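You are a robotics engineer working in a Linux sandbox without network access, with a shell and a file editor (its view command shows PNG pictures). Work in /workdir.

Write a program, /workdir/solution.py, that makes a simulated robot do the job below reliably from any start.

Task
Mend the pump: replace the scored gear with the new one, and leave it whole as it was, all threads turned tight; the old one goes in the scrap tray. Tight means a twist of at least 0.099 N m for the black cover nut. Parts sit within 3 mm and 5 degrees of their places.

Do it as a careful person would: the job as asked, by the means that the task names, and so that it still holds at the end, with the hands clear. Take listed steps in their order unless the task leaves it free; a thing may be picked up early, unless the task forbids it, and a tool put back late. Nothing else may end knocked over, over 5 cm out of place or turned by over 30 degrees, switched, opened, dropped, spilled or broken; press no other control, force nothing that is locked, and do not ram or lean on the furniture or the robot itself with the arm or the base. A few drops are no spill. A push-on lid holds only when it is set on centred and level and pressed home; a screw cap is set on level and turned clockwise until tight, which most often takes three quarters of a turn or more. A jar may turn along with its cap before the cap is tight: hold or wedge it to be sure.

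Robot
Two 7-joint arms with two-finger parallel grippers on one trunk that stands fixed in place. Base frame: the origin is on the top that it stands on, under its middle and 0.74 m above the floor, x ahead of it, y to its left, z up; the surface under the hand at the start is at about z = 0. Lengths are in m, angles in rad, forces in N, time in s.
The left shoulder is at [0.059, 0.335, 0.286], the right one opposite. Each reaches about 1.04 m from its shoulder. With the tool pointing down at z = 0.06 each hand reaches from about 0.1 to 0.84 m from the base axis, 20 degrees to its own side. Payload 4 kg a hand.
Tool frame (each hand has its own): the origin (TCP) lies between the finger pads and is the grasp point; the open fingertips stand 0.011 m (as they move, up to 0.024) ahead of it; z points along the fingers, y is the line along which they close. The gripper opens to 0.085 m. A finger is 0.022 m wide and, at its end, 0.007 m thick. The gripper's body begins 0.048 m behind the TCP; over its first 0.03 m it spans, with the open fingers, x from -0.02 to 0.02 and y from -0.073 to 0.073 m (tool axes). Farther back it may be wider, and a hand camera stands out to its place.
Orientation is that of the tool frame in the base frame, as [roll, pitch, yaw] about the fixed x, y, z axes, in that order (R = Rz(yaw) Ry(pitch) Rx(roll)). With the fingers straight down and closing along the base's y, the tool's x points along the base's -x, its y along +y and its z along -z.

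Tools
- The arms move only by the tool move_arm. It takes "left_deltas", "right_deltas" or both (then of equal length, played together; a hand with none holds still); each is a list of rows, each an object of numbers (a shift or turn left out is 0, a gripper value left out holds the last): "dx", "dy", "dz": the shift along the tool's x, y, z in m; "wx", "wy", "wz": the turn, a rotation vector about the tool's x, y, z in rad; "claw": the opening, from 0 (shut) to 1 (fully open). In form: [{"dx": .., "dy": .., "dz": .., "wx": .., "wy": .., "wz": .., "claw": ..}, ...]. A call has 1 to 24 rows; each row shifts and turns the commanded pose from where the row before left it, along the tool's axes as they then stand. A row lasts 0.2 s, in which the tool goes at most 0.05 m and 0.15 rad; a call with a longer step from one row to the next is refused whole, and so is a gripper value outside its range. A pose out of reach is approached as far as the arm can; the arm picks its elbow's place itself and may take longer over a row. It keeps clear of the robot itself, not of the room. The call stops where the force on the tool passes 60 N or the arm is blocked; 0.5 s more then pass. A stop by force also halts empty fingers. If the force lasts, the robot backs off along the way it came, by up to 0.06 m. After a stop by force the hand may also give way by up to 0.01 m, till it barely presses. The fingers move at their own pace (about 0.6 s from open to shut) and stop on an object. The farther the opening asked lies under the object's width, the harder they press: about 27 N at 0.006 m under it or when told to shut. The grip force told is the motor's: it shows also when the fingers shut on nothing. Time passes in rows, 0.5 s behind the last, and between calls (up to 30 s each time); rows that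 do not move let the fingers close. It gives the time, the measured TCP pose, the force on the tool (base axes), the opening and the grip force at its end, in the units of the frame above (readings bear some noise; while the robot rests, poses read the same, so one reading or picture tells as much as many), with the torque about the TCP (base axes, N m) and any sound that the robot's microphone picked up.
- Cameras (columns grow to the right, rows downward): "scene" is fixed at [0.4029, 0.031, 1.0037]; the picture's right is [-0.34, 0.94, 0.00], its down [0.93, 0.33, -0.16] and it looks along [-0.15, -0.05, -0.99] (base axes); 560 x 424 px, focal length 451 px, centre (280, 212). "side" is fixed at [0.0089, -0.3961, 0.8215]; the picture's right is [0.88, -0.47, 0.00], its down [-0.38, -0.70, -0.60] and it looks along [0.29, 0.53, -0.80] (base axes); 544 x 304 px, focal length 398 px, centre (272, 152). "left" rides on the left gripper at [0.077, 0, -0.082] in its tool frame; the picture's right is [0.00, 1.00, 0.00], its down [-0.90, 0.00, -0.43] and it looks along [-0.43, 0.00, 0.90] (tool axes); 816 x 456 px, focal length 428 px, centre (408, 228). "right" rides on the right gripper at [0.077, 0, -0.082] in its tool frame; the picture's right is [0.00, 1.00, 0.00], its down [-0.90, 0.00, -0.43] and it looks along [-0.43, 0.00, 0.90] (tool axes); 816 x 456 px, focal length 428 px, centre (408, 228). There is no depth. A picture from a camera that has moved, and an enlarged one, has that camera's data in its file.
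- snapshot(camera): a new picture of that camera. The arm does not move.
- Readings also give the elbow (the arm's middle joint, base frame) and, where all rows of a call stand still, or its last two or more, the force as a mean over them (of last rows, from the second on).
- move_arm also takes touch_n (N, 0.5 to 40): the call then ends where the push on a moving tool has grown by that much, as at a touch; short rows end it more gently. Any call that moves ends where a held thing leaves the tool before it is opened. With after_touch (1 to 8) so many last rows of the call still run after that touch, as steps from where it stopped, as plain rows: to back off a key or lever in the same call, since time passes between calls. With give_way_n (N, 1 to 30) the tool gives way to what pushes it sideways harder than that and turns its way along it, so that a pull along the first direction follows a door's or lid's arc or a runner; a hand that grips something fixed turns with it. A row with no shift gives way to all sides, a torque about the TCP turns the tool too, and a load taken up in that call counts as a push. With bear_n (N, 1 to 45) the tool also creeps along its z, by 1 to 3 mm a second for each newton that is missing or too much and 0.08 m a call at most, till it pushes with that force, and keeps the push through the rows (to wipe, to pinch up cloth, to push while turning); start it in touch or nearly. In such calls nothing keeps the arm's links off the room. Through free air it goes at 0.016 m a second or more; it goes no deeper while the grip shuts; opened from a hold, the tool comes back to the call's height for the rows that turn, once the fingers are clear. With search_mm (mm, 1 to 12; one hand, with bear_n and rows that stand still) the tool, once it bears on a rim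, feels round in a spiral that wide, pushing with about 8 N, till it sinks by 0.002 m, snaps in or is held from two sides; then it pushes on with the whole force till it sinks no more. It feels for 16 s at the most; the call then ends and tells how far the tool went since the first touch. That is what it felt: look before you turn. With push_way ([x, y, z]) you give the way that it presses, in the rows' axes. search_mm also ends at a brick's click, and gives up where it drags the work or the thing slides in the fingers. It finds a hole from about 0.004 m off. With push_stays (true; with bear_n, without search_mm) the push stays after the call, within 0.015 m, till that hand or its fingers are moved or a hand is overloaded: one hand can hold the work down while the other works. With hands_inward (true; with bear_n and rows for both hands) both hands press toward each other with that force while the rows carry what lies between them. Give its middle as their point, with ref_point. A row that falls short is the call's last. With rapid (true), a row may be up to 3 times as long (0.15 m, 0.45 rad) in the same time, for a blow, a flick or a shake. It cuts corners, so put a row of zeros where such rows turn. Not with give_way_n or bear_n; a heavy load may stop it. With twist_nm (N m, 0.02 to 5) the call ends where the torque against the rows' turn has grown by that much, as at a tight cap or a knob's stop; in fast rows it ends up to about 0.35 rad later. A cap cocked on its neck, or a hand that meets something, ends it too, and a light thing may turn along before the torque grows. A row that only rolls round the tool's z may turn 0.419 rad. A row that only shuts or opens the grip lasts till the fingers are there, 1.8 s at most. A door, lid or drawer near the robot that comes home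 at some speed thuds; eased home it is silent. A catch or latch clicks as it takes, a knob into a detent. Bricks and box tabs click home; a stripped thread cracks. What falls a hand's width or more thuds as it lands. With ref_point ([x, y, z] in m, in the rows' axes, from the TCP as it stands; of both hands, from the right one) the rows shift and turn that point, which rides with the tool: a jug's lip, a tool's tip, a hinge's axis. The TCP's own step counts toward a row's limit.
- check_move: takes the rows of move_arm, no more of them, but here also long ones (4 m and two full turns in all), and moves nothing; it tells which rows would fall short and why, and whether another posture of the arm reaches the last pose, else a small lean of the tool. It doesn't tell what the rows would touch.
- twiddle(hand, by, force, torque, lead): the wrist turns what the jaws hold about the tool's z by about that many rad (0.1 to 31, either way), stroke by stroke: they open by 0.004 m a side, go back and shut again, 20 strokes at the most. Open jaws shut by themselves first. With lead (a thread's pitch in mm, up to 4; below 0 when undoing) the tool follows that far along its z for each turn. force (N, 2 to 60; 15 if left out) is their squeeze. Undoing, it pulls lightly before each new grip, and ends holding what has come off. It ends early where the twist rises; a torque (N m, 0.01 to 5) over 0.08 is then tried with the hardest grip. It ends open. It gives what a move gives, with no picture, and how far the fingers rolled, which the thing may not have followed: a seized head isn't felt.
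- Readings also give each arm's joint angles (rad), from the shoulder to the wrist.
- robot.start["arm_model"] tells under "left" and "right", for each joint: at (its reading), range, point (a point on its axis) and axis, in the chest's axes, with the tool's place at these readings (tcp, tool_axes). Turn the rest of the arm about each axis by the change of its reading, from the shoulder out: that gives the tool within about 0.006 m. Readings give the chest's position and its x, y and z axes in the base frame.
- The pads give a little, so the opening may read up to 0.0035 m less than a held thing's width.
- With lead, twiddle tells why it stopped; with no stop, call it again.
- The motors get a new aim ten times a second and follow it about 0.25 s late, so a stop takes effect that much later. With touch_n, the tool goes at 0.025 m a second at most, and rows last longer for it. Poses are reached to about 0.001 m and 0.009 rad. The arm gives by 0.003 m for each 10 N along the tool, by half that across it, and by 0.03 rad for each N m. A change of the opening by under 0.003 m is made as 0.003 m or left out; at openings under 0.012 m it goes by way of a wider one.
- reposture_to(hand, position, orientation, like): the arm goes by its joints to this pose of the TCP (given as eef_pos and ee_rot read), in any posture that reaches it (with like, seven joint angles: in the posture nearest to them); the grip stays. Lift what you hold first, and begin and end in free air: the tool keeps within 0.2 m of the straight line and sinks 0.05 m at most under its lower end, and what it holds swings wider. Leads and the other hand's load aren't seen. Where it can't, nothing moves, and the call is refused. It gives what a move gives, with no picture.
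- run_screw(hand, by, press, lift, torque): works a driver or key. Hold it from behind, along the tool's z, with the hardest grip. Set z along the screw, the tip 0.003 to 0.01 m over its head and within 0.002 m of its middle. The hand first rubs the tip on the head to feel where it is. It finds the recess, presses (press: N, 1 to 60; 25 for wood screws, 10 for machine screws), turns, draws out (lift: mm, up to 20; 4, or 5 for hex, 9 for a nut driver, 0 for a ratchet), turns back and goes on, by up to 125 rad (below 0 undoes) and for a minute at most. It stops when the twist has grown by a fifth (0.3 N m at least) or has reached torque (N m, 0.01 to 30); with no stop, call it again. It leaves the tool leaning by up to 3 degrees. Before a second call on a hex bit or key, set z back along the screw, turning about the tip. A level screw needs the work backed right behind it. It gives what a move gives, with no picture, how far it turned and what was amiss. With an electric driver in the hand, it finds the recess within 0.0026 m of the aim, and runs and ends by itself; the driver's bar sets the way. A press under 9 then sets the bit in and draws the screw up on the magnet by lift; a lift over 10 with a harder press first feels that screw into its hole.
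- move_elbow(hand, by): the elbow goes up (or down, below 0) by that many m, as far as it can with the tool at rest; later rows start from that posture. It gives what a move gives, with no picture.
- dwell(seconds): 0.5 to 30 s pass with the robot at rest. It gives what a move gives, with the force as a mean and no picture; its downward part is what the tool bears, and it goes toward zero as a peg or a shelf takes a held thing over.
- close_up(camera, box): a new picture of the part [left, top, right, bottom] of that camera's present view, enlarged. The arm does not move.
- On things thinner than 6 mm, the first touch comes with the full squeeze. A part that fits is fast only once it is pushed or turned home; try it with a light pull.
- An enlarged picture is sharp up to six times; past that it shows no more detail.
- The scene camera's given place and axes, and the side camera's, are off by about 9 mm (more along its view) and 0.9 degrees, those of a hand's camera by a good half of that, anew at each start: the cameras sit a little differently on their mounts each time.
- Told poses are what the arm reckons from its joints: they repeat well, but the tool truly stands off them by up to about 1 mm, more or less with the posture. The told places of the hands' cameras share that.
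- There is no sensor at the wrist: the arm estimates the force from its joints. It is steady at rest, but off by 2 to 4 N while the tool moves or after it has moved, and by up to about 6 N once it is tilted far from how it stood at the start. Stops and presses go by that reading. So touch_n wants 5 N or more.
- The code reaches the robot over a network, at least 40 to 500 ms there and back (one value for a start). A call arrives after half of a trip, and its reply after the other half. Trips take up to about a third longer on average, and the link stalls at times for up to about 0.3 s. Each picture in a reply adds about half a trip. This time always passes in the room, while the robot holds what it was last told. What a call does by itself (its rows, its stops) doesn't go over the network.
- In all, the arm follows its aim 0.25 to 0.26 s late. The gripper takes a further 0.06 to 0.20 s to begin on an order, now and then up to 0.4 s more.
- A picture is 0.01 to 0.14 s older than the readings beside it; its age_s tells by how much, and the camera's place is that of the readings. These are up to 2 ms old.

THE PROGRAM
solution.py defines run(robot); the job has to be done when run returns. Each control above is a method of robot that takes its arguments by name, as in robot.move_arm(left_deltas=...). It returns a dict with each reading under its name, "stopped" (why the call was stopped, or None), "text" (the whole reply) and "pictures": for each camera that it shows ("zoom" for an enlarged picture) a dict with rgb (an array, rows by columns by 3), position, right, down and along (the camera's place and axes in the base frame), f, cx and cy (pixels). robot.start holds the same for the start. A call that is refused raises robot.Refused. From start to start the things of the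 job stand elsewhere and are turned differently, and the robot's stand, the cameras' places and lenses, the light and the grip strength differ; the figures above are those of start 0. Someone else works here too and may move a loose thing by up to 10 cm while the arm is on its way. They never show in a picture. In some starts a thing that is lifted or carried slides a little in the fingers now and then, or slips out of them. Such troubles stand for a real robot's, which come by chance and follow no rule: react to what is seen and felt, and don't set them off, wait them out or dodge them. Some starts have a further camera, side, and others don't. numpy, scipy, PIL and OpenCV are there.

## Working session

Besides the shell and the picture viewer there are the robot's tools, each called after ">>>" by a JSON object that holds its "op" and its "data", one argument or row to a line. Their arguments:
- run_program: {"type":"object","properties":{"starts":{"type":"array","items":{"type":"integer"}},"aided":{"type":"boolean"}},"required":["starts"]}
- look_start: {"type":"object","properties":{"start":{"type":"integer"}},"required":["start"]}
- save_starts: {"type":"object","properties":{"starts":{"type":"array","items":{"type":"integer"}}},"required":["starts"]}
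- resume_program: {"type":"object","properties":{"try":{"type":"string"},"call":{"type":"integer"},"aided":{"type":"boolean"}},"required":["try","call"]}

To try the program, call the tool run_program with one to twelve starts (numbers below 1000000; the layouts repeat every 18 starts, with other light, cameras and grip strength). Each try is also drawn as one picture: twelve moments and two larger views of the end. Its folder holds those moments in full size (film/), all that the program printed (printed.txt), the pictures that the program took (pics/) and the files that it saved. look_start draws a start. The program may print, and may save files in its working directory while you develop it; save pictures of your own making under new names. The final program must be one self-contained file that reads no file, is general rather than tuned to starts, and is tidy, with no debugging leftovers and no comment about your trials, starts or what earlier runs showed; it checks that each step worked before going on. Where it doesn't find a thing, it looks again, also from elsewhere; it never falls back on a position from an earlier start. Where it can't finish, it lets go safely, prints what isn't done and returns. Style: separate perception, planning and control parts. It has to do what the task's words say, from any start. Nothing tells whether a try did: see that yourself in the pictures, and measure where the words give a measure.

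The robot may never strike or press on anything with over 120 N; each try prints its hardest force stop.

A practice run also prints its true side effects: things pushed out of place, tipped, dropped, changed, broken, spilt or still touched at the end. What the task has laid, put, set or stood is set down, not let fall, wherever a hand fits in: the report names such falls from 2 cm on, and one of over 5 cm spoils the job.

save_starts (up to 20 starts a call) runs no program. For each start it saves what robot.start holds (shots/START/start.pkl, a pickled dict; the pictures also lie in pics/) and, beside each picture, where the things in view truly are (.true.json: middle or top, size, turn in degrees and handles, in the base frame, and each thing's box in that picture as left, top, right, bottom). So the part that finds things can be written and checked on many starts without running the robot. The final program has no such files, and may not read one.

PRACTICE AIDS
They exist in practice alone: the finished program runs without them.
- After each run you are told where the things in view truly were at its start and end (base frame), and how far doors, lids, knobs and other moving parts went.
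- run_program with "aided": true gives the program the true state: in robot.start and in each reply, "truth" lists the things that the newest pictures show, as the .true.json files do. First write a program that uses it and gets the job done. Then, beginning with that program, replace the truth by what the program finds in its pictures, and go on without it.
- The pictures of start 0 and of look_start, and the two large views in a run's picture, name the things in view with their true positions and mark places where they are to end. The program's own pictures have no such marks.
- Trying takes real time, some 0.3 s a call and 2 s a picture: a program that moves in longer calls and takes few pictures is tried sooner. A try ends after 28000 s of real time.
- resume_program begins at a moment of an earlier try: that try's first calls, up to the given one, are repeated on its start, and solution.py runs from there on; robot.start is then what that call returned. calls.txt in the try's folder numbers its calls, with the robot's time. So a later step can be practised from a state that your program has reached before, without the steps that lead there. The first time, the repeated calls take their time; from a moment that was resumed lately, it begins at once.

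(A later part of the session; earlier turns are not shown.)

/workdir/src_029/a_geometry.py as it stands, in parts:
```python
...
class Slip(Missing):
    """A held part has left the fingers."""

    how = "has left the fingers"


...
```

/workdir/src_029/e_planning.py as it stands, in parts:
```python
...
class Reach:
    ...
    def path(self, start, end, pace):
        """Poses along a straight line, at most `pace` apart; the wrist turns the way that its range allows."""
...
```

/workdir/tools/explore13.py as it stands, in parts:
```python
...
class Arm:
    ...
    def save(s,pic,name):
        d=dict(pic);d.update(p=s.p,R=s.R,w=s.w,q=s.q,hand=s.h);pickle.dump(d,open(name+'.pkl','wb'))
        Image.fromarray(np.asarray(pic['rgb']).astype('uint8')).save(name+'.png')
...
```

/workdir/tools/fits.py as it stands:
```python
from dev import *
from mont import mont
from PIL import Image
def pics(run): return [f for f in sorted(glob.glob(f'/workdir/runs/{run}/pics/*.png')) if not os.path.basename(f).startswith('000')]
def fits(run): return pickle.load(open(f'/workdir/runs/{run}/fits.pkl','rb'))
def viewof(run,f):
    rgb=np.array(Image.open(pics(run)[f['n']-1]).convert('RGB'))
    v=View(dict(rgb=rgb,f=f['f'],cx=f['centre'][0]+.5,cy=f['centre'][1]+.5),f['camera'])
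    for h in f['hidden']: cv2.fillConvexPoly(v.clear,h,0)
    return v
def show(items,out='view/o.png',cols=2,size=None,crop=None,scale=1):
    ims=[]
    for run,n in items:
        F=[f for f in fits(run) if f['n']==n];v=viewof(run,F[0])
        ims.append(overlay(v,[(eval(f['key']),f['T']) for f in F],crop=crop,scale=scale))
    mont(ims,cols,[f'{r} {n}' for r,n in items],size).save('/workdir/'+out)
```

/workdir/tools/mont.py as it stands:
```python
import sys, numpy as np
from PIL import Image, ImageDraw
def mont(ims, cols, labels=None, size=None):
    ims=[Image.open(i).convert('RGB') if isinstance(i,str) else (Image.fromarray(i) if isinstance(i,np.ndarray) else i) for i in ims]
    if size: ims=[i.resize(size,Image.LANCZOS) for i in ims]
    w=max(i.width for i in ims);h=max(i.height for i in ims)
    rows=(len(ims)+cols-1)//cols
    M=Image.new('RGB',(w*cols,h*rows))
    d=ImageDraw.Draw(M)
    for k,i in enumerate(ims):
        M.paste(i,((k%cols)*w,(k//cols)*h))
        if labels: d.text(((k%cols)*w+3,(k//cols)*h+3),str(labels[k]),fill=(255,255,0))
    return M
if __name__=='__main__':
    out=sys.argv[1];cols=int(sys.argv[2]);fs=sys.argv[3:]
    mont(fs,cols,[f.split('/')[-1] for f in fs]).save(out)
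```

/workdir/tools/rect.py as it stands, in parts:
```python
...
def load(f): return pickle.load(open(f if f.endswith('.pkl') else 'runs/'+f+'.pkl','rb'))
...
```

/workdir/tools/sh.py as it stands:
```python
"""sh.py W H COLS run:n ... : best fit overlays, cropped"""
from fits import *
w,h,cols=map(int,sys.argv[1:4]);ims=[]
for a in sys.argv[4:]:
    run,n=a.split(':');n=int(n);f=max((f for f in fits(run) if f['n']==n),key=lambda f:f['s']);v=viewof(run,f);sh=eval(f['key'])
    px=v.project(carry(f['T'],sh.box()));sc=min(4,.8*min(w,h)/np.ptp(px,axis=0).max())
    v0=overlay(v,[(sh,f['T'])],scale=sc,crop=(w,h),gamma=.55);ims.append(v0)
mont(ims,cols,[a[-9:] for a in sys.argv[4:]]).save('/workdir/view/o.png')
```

View /workdir/view/o.png

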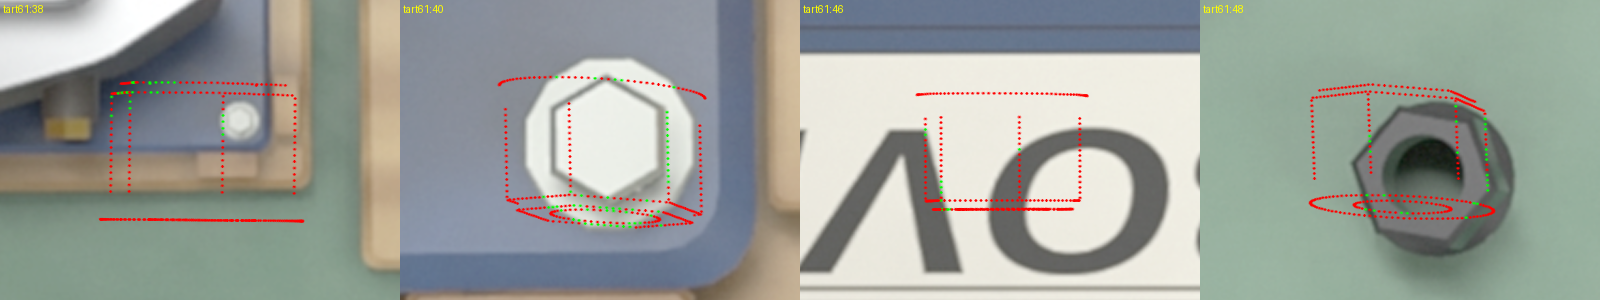

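```bash
cd /workdir/tools && grep -n "def pics" -A3 fits.py; ls ../runs/029_start61/pics | sed -n '9,12p'
```

```text
4:def pics(run): return [f for f in sorted(glob.glob(f'/workdir/runs/{run}/pics/*.png')) if not os.path.basename(f).startswith('000')]
5-def fits(run): return pickle.load(open(f'/workdir/runs/{run}/fits.pkl','rb'))
6-def viewof(run,f):
7-    rgb=np.array(Image.open(pics(run)[f['n']-1]).convert('RGB'))
009_right.json
009_right.png
010_zoom.json
010_zoom.png
```

```bash
cd /workdir/tools && sed -i "s|sorted(glob.glob(f'/workdir/runs/{run}/pics/\*.png'))|sorted(glob.glob(f'/workdir/runs/{run}/pics/*.png'),key=lambda f:int(os.path.basename(f).split('_')[0]))|" fits.py && python sh.py 400 300 4 029_start61:38 029_start61:40 029_start61:46 029_start61:48
```

```text
(no output)
```

View /workdir/view/o.png

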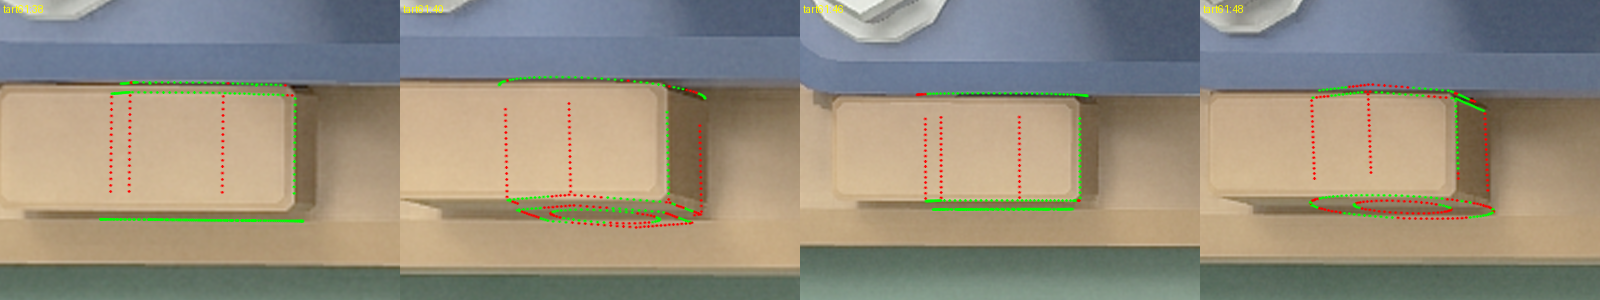

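```bash
cd /workdir && for r in 019 022 026 027; do for d in runs/${r}_*; do x=$(cat $d/printed.txt | grep -h "Setback" | sed 's/Setback: the //; s/ has left the fingers./:SLIP/; s/ is not where it was./:MOVED/' | uniq -c | awk '{$1=($1>1?$1"x":""); printf "%s;", $0}' | cut -c1-150); [ -n "$x" ] && echo "$(basename $d) $x"; done; done
```

```text
019_start27  place for the nut 1 does not stay in sight.;
019_start29  cover stopped short of its place.;
019_start30 5x place for the nut 3 does not stay in sight.;2x cover:SLIP;
019_start31  place for the nut 2 does not stay in sight.;
019_start34 2x place for the nut 3 does not stay in sight.;
019_start35  nut 1 stopped short of its place.;
022_start46  cover:SLIP;
022_start51  new gear:MOVED;
026_start102 3x second nut stopped short of its place.;2x second nut can't be got at.; cover:SLIP;
026_start103  scored gear:SLIP; cover:SLIP;
026_start110  third nut:SLIP;
027_start113  first nut:SLIP; first nut:MOVED;10x first nut can't be got at.;
027_start115  third nut:MOVED;
027_start117  second nut:SLIP;11x fingers met something on their way to the second nut.;
027_start120 2x first nut:SLIP; first nut:MOVED;
```

```bash
cd /workdir && awk '$1+0>=836 && $1+0<=906' runs/029_start62/log.txt | cut -c1-165 | awk '!/loose/ || $0 ~ /sup 0\.[5-9]/' | grep -v PRINT | sed 's/TRUE.*//' | head -70
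```

```text
836 1444s   l move 4  (300.4 176.2 147.5) y8.7 t0.2 err [ 11.7 140.1  -0.3] [-4  1  4] w 35.1 ff 0 F [2 1 0] q [ 0.2 -0.6]  
836 1444s SETBACK the first nut has left the fingers
837 1445s   l move 1  (300.6 176.0 147.4) y8.7 t0.1 err [ 0.2 -0.2 -0.1] [3 0 0] w 85.3 ff 0 F [2 1 0] q [ 0.2 -0.6]  
838 1450s   l move 24  (326.3 18.8 336.0) y-159.1 t22.7 err [-0.4 -0.8 -0.4] [-1  0 -1] w 85.3 ff 0 F [-2  3  0] q [-0.   2.2]  
839 1452s   l move 4  (328.8 -0.8 360.3) y179.7 t25.6 err [-1.2 -0.8  0.3] [ 3  2 -5] w 85.3 ff 0 F [0 2 1] q [-0.1  2.4]  
841 1452s    loose#439 nut() (254.4 9.3 73.0) y0.5 t0.0 sup 0.79 
842 1452s    loose#440 nut() (331.2 9.4 73.0) y60.1 t0.0 sup 0.71 
843 1452s    loose#441 nut() (523.8 -74.4 15.3) y-81.8 t90.6 sup 0.50 
844 1452s    loose#442 nut() (162.6 19.9 6.5) y157.9 t90.1 sup 0.85 
845 1462s   l move 5  (400.2 130.8 359.2) y179.8 t25.5 err [ 0.2  0.8 -0.8] [-1  0 -3] w 85.3 ff 0 F [1 2 0] q [-0.1  2.7]  
847 1462s    fit#444 nut() (163.1 19.6 6.3) y157.7 t90.1 sup 0.77 n 300 mv [ 0.4 -0.3 -0.2] -0.2 
848 1463s   l move 1  (400.0 130.4 359.5) y179.8 t25.5 err [ 0.   0.4 -0.5] [ 0  0 -3] w 20.0 ff 0 F [1 2 1] q [-0.1  2.7]  
850 1469s   l move 24  (417.1 370.6 430.7) y-10.8 t3.0 err [-0.7  0.6 -0.4] [-4 -3  2] w 20.0 ff 0 F [ 3  0 -1] q [0.3 0.3]  
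851 1471s   l move 4  (419.0 400.2 439.4) y10.3 t0.4 err [-1.   0.2 -0.6] [-7 -2  2] w 20.0 ff 0 F [2 0 0] q [0.4 0.1]  
852 1472s   r move 1  (420.2 -399.7 439.9) y-10.1 t0.2 err [ 0.2  0.3 -0.1] [-2 -3  1] w 23.2 ff 0 F [-1  1  0] q [0. 0.]  
853 1477s   r move 22  (156.4 28.2 144.4) y127.1 t25.2 err [-0.  -0.1 -1.6] [-1 -5  2] w 23.2 ff 0 F [-1  0  2] q [-0.7  0.2]  
854 1479s   r move 0  (156.5 28.0 144.9) y127.0 t25.2 err [ 0.1 -0.3 -1.1] [-1 -5  0] w 23.2 ff 0 F [-2  1  2] q [-0.1  0.5]  
855 1479s    fit#446 nut() (164.4 20.5 7.8) y158.1 t90.1 sup 0.76 n 322 mv [ 1.5  0.8 -0. ] 0.3 
856 1481s   r move 6  (158.2 28.4 48.6) y127.7 t25.0 err [ 0.3 -0.6 -0.9] [-2  3  4] w 23.2 ff 0 F [-3  0  0] q [-0.1  0.4]  
857 1481s    fit#447 nut() (164.4 21.0 7.8) y158.1 t90.1 sup 0.67 n 332 mv [-0.1  0.5 -0. ] 0.1 
858 1483s   r move 5 tou 8 (158.1 29.5 27.0) y127.6 t25.0 err [ 0.2  0.  -0.2] [-3  4  3] w 23.2 ff 0 F [-4  1  0] q [-0.1  0.4]  
859 1484s   r move 2  (158.4 29.5 27.1) y127.1 t25.0 err [ 0.5  0.  -0.1] [ 3 -4 -5] w 14.8 ff 37 F [-3  2  0] q [-0.1  0.4]  
860 1486s   r move 5  (157.4 29.1 150.6) y127.0 t24.9 err [-0.5 -0.4  0.6] [ 5 -3 -7] w 14.8 ff 37 F [-1 -1  1] q [-0.1  0.5]  
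861 1491s   r move 24  (199.6 -93.0 149.6) y-8.7 t30.7 err [-0.6  0.2 -0.4] [ 2 -6  1] w 14.8 ff 37 F [1 2 1] q [ 0.8 -2.1]  
862 1492s   r move 3  (204.0 -103.5 149.4) y-20.1 t35.1 err [ 0.3 -0.1 -0.6] [-5  0 -4] w 14.8 ff 37 F [0 2 0] q [ 0.8 -2.2]  
864 1495s   r move 8  (204.2 -103.7 47.3) y-20.2 t35.2 err [ 0.5 -0.3 -0.1] [ 2 -4 -3] w 14.8 ff 37 F [0 2 2] q [ 0.7 -2.2]  
865 1499s   r move 12 tou 7 (204.1 -103.2 26.4) y-20.2 t35.2 err [0.4 0.2 3. ] [ 3 -5 -3] w 14.8 ff 36 F [0 0 3] q [ 0.4 -2.8] STOP stopped in row 12 (right hand): t
866 1501s   r move 1  (204.1 -103.2 26.3) y-20.1 t35.2 err [ 0.   0.  -0.1] [-1  0  0] w 22.0 ff 0 F [1 0 2] q [ 0.4 -2.8]  
867 1502s   r move 5  (203.6 -103.7 146.2) y-20.0 t34.9 err [-0.5 -0.5  0.2] [4 4 5] w 22.0 ff 0 F [0 2 1] q [ 0.3 -2.5]  
868 1504s   r move 1  (203.7 -103.5 145.9) y-20.0 t35.0 err [-0.4 -0.3 -0.1] [3 2 5] w 85.3 ff 0 F [0 2 1] q [ 0.3 -2.5]  
869 1509s   r move 24  (316.2 -10.6 336.6) y157.8 t26.7 err [0.2 0.9 0.4] [-4  4  1] w 85.3 ff 0 F [-2 -1 -1] q [1.3 1.2]  
870 1511s   r move 4  (322.0 -7.9 344.2) y164.4 t26.4 err [ -8.   -7.9 -15.8] [   3   15 -273] w 85.3 ff 0 F [-3  0  0] q [1.5 1.5]  
870 1511s SETBACK the right hand did not get where it was sent
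871 1512s   r move 1  (322.0 -7.9 344.0) y164.4 t26.4 err [ 0.   0.  -0.2] [0 0 0] w 21.5 ff 0 F [-3  0  0] q [1.5 1.5]  
872 1518s   r move 24  (243.1 -88.8 185.8) y17.4 t14.9 err [0.7 0.4 0.2] [-2  2  2] w 21.5 ff 0 F [-1  0  1] q [ 1.9 -1. ]  
873 1520s   r move 7  (223.1 -109.3 146.0) y-19.3 t25.0 err [0.6 0.2 0. ] [ 1 -1  1] w 21.5 ff 0 F [-1  0  1] q [ 2.  -1.3]  
874 1521s   r move 0  (223.1 -109.3 145.9) y-19.3 t25.0 err [ 0.6  0.2 -0.1] [ 2 -1  2] w 21.5 ff 0 F [-2  0  1] q [ 2.3 -1. ]  
875 1521s    fit#449 nut() (210.9 -104.8 6.8) y9.3 t30.1 sup 0.29 n 307 mv [-3.9  2.  -0. ] -1.8 
875 1521s SETBACK the first nut is not where it was
876 1523s   r move 1  (223.2 -109.3 145.8) y-19.2 t24.9 err [ 0.7  0.2 -0.2] [ 3 -2  2] w 85.3 ff 0 F [-2  0  1] q [ 2.3 -1. ]  
877 1528s   r move 24  (302.8 -27.1 306.8) y130.3 t13.0 err [-0.4  0.2  0.3] [1 2 2] w 85.3 ff 0 F [ 0 -2  1] q [1.2 0.5]  
878 1530s   r move 9  (322.5 -9.4 344.5) y164.6 t21.4 err [ -7.5  -9.4 -15.5] [  -6  -71 -270] w 85.3 ff 0 F [ 0 -1 -1] q [1.7 1.6]  
878 1530s SETBACK the right hand did not get where it was sent
879 1532s   r move 1  (322.2 -9.3 344.4) y164.6 t21.4 err [-0.3  0.1 -0.1] [0 0 0] w 21.5 ff 0 F [ 0 -1  0] q [1.7 1.6]  
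880 1537s   r move 24  (239.7 -91.5 179.7) y12.3 t17.3 err [ 0.   0.8 -0.5] [ 5  7 -2] w 21.5 ff 0 F [ 0 -1  0] q [ 1.8 -1.2]  
881 1539s   r move 6  (222.3 -108.4 145.4) y-19.4 t25.3 err [-0.2  1.1 -0.6] [ 6  3 -1] w 22.0 ff 0 F [-4  0 -1] q [ 1.9 -1.4]  
882 1541s   r move 0  (222.3 -108.3 145.5) y-19.3 t25.3 err [-0.2  1.2 -0.5] [8 2 1] w 21.5 ff 0 F [-4  0 -1] q [ 2.4 -0.9]  
883 1541s    fit#450 nut() (214.6 -106.5 6.8) y11.2 t30.1 sup 0.24 n 266 mv [-0.2  0.3  0. ] 0.1 
883 1541s SETBACK the first nut is not where it was
884 1542s   r move 1  (222.3 -108.3 145.5) y-19.2 t25.2 err [-0.2  1.2 -0.5] [7 1 3] w 84.7 ff 0 F [-4  0 -1] q [ 2.4 -0.9]  
885 1548s   r move 24  (303.1 -27.0 306.5) y130.1 t12.9 err [0.  0.2 0.1] [-4  6 -1] w 84.7 ff 0 F [-1  1  1] q [1.2 0.5]  
886 1550s   r move 9  (322.4 -9.2 343.8) y164.3 t21.3 err [ -7.6  -9.2 -16.2] [  -5  -73 -276] w 84.7 ff 0 F [-2 -1  0] q [1.5 1.5]  
886 1550s SETBACK the right hand did not get where it was sent
887 1550s   r move 1  (322.3 -9.2 343.7) y164.3 t21.3 err [-0.1  0.  -0.1] [0 0 0] w 84.7 ff 0 F [-2 -1  0] q [1.5 1.4]  
888 1551s   r move 4  (323.6 -9.1 345.1) y164.9 t21.9 err [ -6.4  -9.1 -14.9] [   2  -64 -266] w 84.7 ff 0 F [-2 -1 -1] q [1.5 1.5]  
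888 1551s SETBACK the right hand did not get where it was sent
889 1553s   r move 1  (323.6 -9.1 345.2) y164.9 t21.8 err [0.  0.  0.1] [-1 -2  0] w 22.3 ff 0 F [-2 -1 -1] q [1.5 1.5]  
890 1558s   r move 24  (240.7 -91.9 180.1) y12.2 t17.0 err [ 0.8  0.3 -0.2] [-2  1 -2] w 22.3 ff 0 F [-2 -1  2] q [ 1.8 -1.2]  
891 1560s   r move 6  (223.1 -109.7 145.7) y-19.5 t25.0 err [ 0.6 -0.2 -0.3] [ 3 -1 -2] w 22.3 ff 0 F [-2 -1  0] q [ 1.9 -1.4]  
892 1562s   r move 0  (223.1 -109.6 145.8) y-19.4 t24.9 err [ 0.6 -0.1 -0.2] [ 3 -2  0] w 22.3 ff 0 F [-3 -1  0] q [ 2.3 -1. ]  
893 1562s    fit#451 nut() (211.0 -104.9 6.8) y11.0 t30.1 sup 0.28 n 303 mv [-3.7  1.9 -0. ] -0.1 
893 1562s SETBACK the first nut is not where it was
894 1564s   r move 1  (223.1 -109.6 145.8) y-19.4 t24.9 err [ 0.6 -0.1 -0.2] [ 3 -2  0] w 85.3 ff 0 F [-2 -1  0] q [ 2.3 -1. ]  
895 1569s   r move 24  (303.5 -27.0 306.5) y130.4 t13.0 err [0.3 0.4 0. ] [2 1 4] w 85.3 ff 0 F [-2 -2  0] q [1.2 0.5]  
896 1571s   r move 9  (322.7 -9.1 343.7) y164.1 t21.6 err [ -7.3  -9.1 -16.3] [ -10  -67 -277] w 85.3 ff 0 F [-2  0  2] q [1.7 1.6]  
896 1571s SETBACK the right hand did not get where it was sent
897 1572s   r move 1  (322.6 -9.0 343.5) y164.1 t21.6 err [-0.1  0.1 -0.2] [0 0 0] w 85.3 ff 0 F [-2  0  1] q [1.7 1.6]  
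898 1573s   r move 4  (323.7 -9.4 344.4) y164.7 t21.6 err [ -6.3  -9.4 -15.6] [  -1  -69 -269] w 85.3 ff 0 F [-1  0  1] q [1.7 1.6]  
898 1573s SETBACK the right hand did not get where it was sent
899 1574s   r move 1  (323.5 -9.4 344.6) y164.7 t21.6 err [-0.2  0.   0.2] [0 0 0] w 22.0 ff 0 F [-1  0  2] q [1.7 1.6]  
```

```bash
cd /workdir && awk '$1+0>=618 && $1+0<=760' runs/029_start61/log.txt | cut -c1-185 | awk '!/loose/' | grep -vE 'PRINT|w 85|GRASP' | sed -E 's/ err \[[^]]*\] \[[^]]*\]//; s/ q \[[^]]*\]//' | awk '/fit#|SETB|tou|ff [1-9]/' | head -40
```

```text
619 1220s    fit#292 nut() (159.9 -61.8 31.5) y17.4 t90.5 sup 0.83 n 298 mv [0.3 0.6 0.6] 0.2 TRUE [166. -63.  30.] -90.0 90
621 1222s SETBACK the second nut can't be got at
624 1227s    fit#294 nut() (160.7 -62.0 28.5) y17.2 t90.5 sup 0.53 n 300 mv [ 0.6 -0.2  0. ] -0.1 TRUE [166. -63.  30.] -90.0 90
626 1229s    fit#295 nut() (161.5 -62.6 28.5) y16.5 t90.5 sup 0.35 n 285 mv [ 0.8 -0.7  0. ] -0.7 TRUE [166. -63.  30.] -90.0 90
626 1229s SETBACK the second nut is not where it was
637 1250s    fit#302 nut() (98.1 -116.3 7.3) y42.2 t90.7 sup 0.00 n 0 mv [0. 0. 0.] 0.0 TRUE [ 104. -115.    7.] 102.0 90
658 1284s    fit#322 nut() (160.3 -61.7 31.5) y17.3 t90.3 sup 0.83 n 298 mv [0.4 0.8 1.7] 0.0 TRUE [166. -63.  30.] -90.0 90
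660 1286s SETBACK the second nut can't be got at
663 1294s    fit#324 nut() (160.2 -61.2 28.5) y17.2 t90.3 sup 0.57 n 298 mv [-0.2  0.6  0. ] -0.2 TRUE [166. -63.  30.] -90.0 90
665 1296s    fit#325 nut() (159.5 -60.8 28.5) y17.0 t90.3 sup 0.40 n 306 mv [-0.6  0.4  0. ] -0.2 TRUE [166. -63.  30.] -90.0 90
665 1296s SETBACK the second nut is not where it was
676 1320s    fit#332 nut() (97.6 -116.3 6.4) y42.0 t90.7 sup 0.00 n 0 mv [0. 0. 0.] 0.0 TRUE [ 104. -115.    7.] 102.0 90
696 1353s    fit#351 nut() (160.0 -61.3 30.9) y17.3 t90.4 sup 0.81 n 298 mv [0.2 1.1 1.6] -0.0 TRUE [166. -63.  30.] -90.0 90
698 1355s SETBACK the second nut can't be got at
701 1363s    fit#353 nut() (160.4 -61.7 28.5) y17.4 t90.4 sup 0.58 n 295 mv [ 0.1 -0.2  0. ] 0.1 TRUE [166. -63.  30.] -90.0 90
703 1365s    fit#354 nut() (160.1 -61.4 28.5) y17.6 t90.4 sup 0.55 n 295 mv [-0.3  0.3  0. ] 0.2 TRUE [166. -63.  30.] -90.0 90
704 1367s   l move 5 tou 8 (156.1 -53.8 50.0) y-45.0 t20.1 w 23.2 ff 0 F [2 2 2]  
705 1368s   l move 2  (157.9 -53.0 54.1) y-44.6 t20.6 w 9.2 ff 27 F [ 4  8 15]  
705 1368s SETBACK the jaws did not close on the second nut
711 1382s    fit#355 nut() (160.2 -61.4 28.5) y16.6 t90.4 sup 0.18 n 285 mv [ 0.1 -0.  -0. ] -1.0 TRUE [174. -65.  30.] -90.0 90
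711 1382s SETBACK the second nut is not where it was
721 1400s    fit#362 nut() (98.2 -116.7 7.4) y42.1 t90.7 sup 0.00 n 0 mv [0. 0. 0.] 0.0 TRUE [ 104. -115.    7.] 102.0 90
741 1430s    fit#381 nut() (167.9 -63.3 30.5) y13.1 t90.5 sup 0.79 n 298 mv [ 0.2  0.3 -0.2] 0.3 TRUE [174. -65.  30.] -90.0 90
743 1432s SETBACK the second nut can't be got at
746 1441s    fit#383 nut() (168.2 -63.1 28.5) y13.0 t90.5 sup 0.56 n 295 mv [0.1 0.2 0. ] -0.1 TRUE [174. -65.  30.] -90.0 90
748 1444s    fit#384 nut() (168.0 -63.2 28.5) y13.1 t90.5 sup 0.52 n 295 mv [-0.2 -0.1  0. ] 0.0 TRUE [174. -65.  30.] -90.0 90
749 1448s   l move 18 tou 8 (163.3 -54.9 50.2) y-44.7 t20.0 w 23.7 ff 0 F [2 1 1] STOP stopped in row 18 (left hand): the force on the tool
749 1448s SETBACK the fingers met something on their way to the second nut
754 1456s    fit#386 pump(True) (223.9 -89.0 0.2) y-0.0 t0.0 sup 0.97 n 741 mv [ 0.2 -0.3  0.2] -0.0 TRUE [224. -89.  51.] -90.0 0
755 1456s    fit#387 tray() (244.9 -275.2 0.0) y93.3 t0.0 sup 0.92 n 135 mv [-0.2 -4.8  0. ] 0.3 
760 1468s    fit#389 nut() (168.4 -64.0 28.5) y10.7 t90.5 sup 0.41 n 285 mv [ 0.4 -0.8  0. ] -2.3 TRUE [174. -65.  30.] -90.0 90
```

```bash
cd /workdir/tools && cat fits.py | head -40; cat > crop.py <<'E'
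"""crop.py RUN call0 call1 x y z(mm) [half mm] : crops of the whole pictures between calls round a point"""
from fits import *
import json
run=sys.argv[1];a,b=int(sys.argv[2]),int(sys.argv[3]);p=np.array(list(map(float,sys.argv[4:7])))*1e-3;half=float(sys.argv[7]) if len(sys.argv)>7 else 60
ims=[];names=[]
for f in pics(run):
    n=int(os.path.basename(f).split('_')[0])
    if not(a<=n<=b) or 'zoom' in f: continue
    j=json.load(open(f[:-3]+'json'));d=p-np.array(j['position']);z=d@j['along'];fl=j.get('f') or j.get('focal_px')
    u=fl*(d@j['right'])/z+408;v=fl*(d@j['down'])/z+228;r=fl*half*1e-3/z
    ims.append(Image.open(f).convert('RGB').crop((int(u-r),int(v-r),int(u+r),int(v+r))).resize((260,260),Image.BICUBIC));names.append(str(n))
mont(ims[:12],6,names[:12]).save('/workdir/view/o.png')
E
cat ../runs/029_start66/pics/009_right.json | head -c 400; python crop.py 029_start66 1028 1346 325 75 29 75
```

```text
from dev import *
from mont import mont
from PIL import Image
def pics(run): return [f for f in sorted(glob.glob(f'/workdir/runs/{run}/pics/*.png'),key=lambda f:int(os.path.basename(f).split('_')[0])) if not os.path.basename(f).startswith('000')]
def fits(run): return pickle.load(open(f'/workdir/runs/{run}/fits.pkl','rb'))
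def viewof(run,f):
    rgb=np.array(Image.open(pics(run)[f['n']-1]).convert('RGB'))
    v=View(dict(rgb=rgb,f=f['f'],cx=f['centre'][0]+.5,cy=f['centre'][1]+.5),f['camera'])
    for h in f['hidden']: cv2.fillConvexPoly(v.clear,h,0)
    return v
def show(items,out='view/o.png',cols=2,size=None,crop=None,scale=1):
    ims=[]
    for run,n in items:
        F=[f for f in fits(run) if f['n']==n];v=viewof(run,F[0])
        ims.append(overlay(v,[(eval(f['key']),f['T']) for f in F],crop=crop,scale=scale))
    mont(ims,cols,[f'{r} {n}' for r,n in items],size).save('/workdir/'+out)
{"position": [0.3964, -0.0284, 0.3789], "right": [0.6704, -0.742, 0.0021], "down": [-0.669, -0.6034, 0.434], "along": [-0.3208, -0.2924, -0.9009], "f": 428.5, "cx": 408.0, "cy": 228.0, "age_s": 0.048}
```

View /workdir/view/o.png

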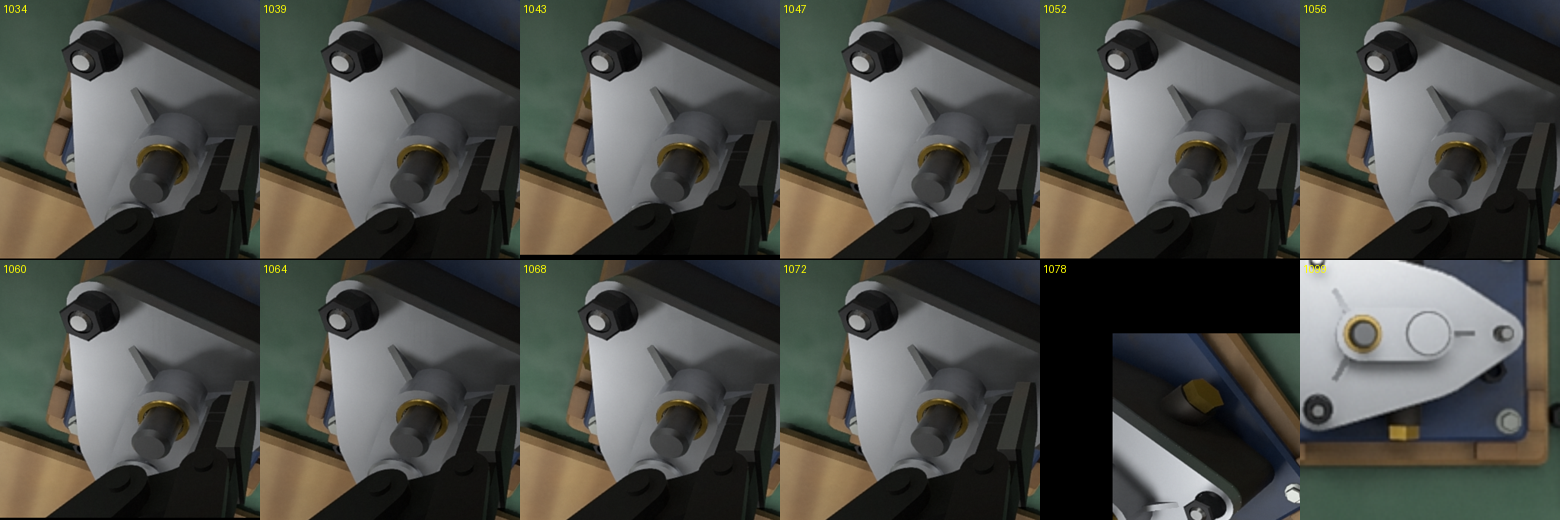

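```bash
cd /workdir/tools && python crop.py 029_start66 1085 1260 314 109 29 40; awk '$1+0>=1028 && $1+0<=1154' ../runs/029_start66/log.txt | grep -E 'loose|fit#' | awk '$0 ~ /sup 0\.[4-9]/' | sed 's/TRUE.*//' | cut -c1-90 | head -30
```

```text
1032 2262s    loose#707 nut() (332.1 9.5 73.8) y61.2 t0.0 sup 0.84 
1033 2262s    loose#708 nut() (519.8 -83.2 11.3) y100.3 t89.3 sup 0.40 
1041 2262s    loose#716 nut() (351.5 -138.6 16.1) y53.2 t87.1 sup 0.54 
1042 2262s    loose#717 nut() (357.9 -169.2 9.7) y50.5 t87.2 sup 0.62 
1043 2262s    loose#718 nut() (345.0 -105.6 15.2) y40.7 t87.1 sup 0.48 
1044 2262s    loose#719 nut() (353.6 -147.7 10.3) y59.2 t87.2 sup 0.51 
1045 2262s    loose#720 nut() (345.1 -105.2 10.3) y49.7 t87.1 sup 0.51 
1046 2262s    loose#721 nut() (358.0 -169.5 9.0) y50.0 t87.2 sup 0.55 
1047 2262s    loose#722 nut() (332.1 9.5 74.6) y60.6 t0.0 sup 0.76 
1048 2262s    loose#723 nut() (333.9 35.6 94.1) y21.3 t83.7 sup 0.46 
1050 2262s    loose#725 nut() (252.4 -3.0 5.8) y112.9 t90.7 sup 0.42 
1051 2262s    loose#726 nut() (239.9 -18.2 13.3) y0.0 t180.0 sup 0.51 
1056 2319s    loose#730 nut() (331.8 10.1 74.1) y60.4 t0.0 sup 0.84 
1057 2319s    loose#731 nut() (355.3 82.0 95.6) y-149.9 t88.1 sup 0.60 
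1059 2319s    loose#733 nut() (356.3 118.7 6.2) y59.1 t90.1 sup 0.73 
1063 2337s    loose#736 nut() (280.9 103.7 73.5) y-24.4 t87.1 sup 0.49 
1064 2337s    loose#737 nut() (332.2 9.0 75.2) y0.2 t0.0 sup 0.75 
1065 2337s    loose#738 nut() (247.1 17.5 72.7) y35.0 t86.5 sup 0.51 
1072 2337s    loose#745 nut() (358.9 -103.6 16.4) y-158.4 t88.7 sup 0.40 
1073 2337s    loose#746 nut() (342.7 -98.6 13.6) y47.7 t81.4 sup 0.45 
1078 2337s    loose#751 nut() (332.4 8.9 74.7) y0.1 t0.0 sup 0.76 
1079 2337s    loose#752 nut() (278.8 100.6 74.2) y-25.2 t87.1 sup 0.50 
1080 2337s    loose#753 nut() (241.8 52.3 14.9) y57.6 t89.5 sup 0.40 
1081 2337s    loose#754 nut() (247.5 24.3 94.1) y33.7 t86.5 sup 0.47 
1082 2337s    loose#755 nut() (335.7 -2.5 66.4) y-93.3 t87.6 sup 0.42 
1087 2393s    loose#759 nut() (332.5 9.7 75.0) y0.3 t0.0 sup 0.87 
1089 2393s    loose#761 nut() (248.9 128.8 3.3) y-170.6 t88.3 sup 0.42 
1092 2393s    loose#764 nut() (255.8 -37.5 11.4) y148.4 t88.0 sup 0.52 
1094 2393s    loose#766 nut() (335.8 -25.7 4.6) y-25.5 t92.7 sup 0.60 
1096 2393s    loose#768 nut() (359.9 -129.8 15.0) y-64.3 t84.4 sup 0.60 
```

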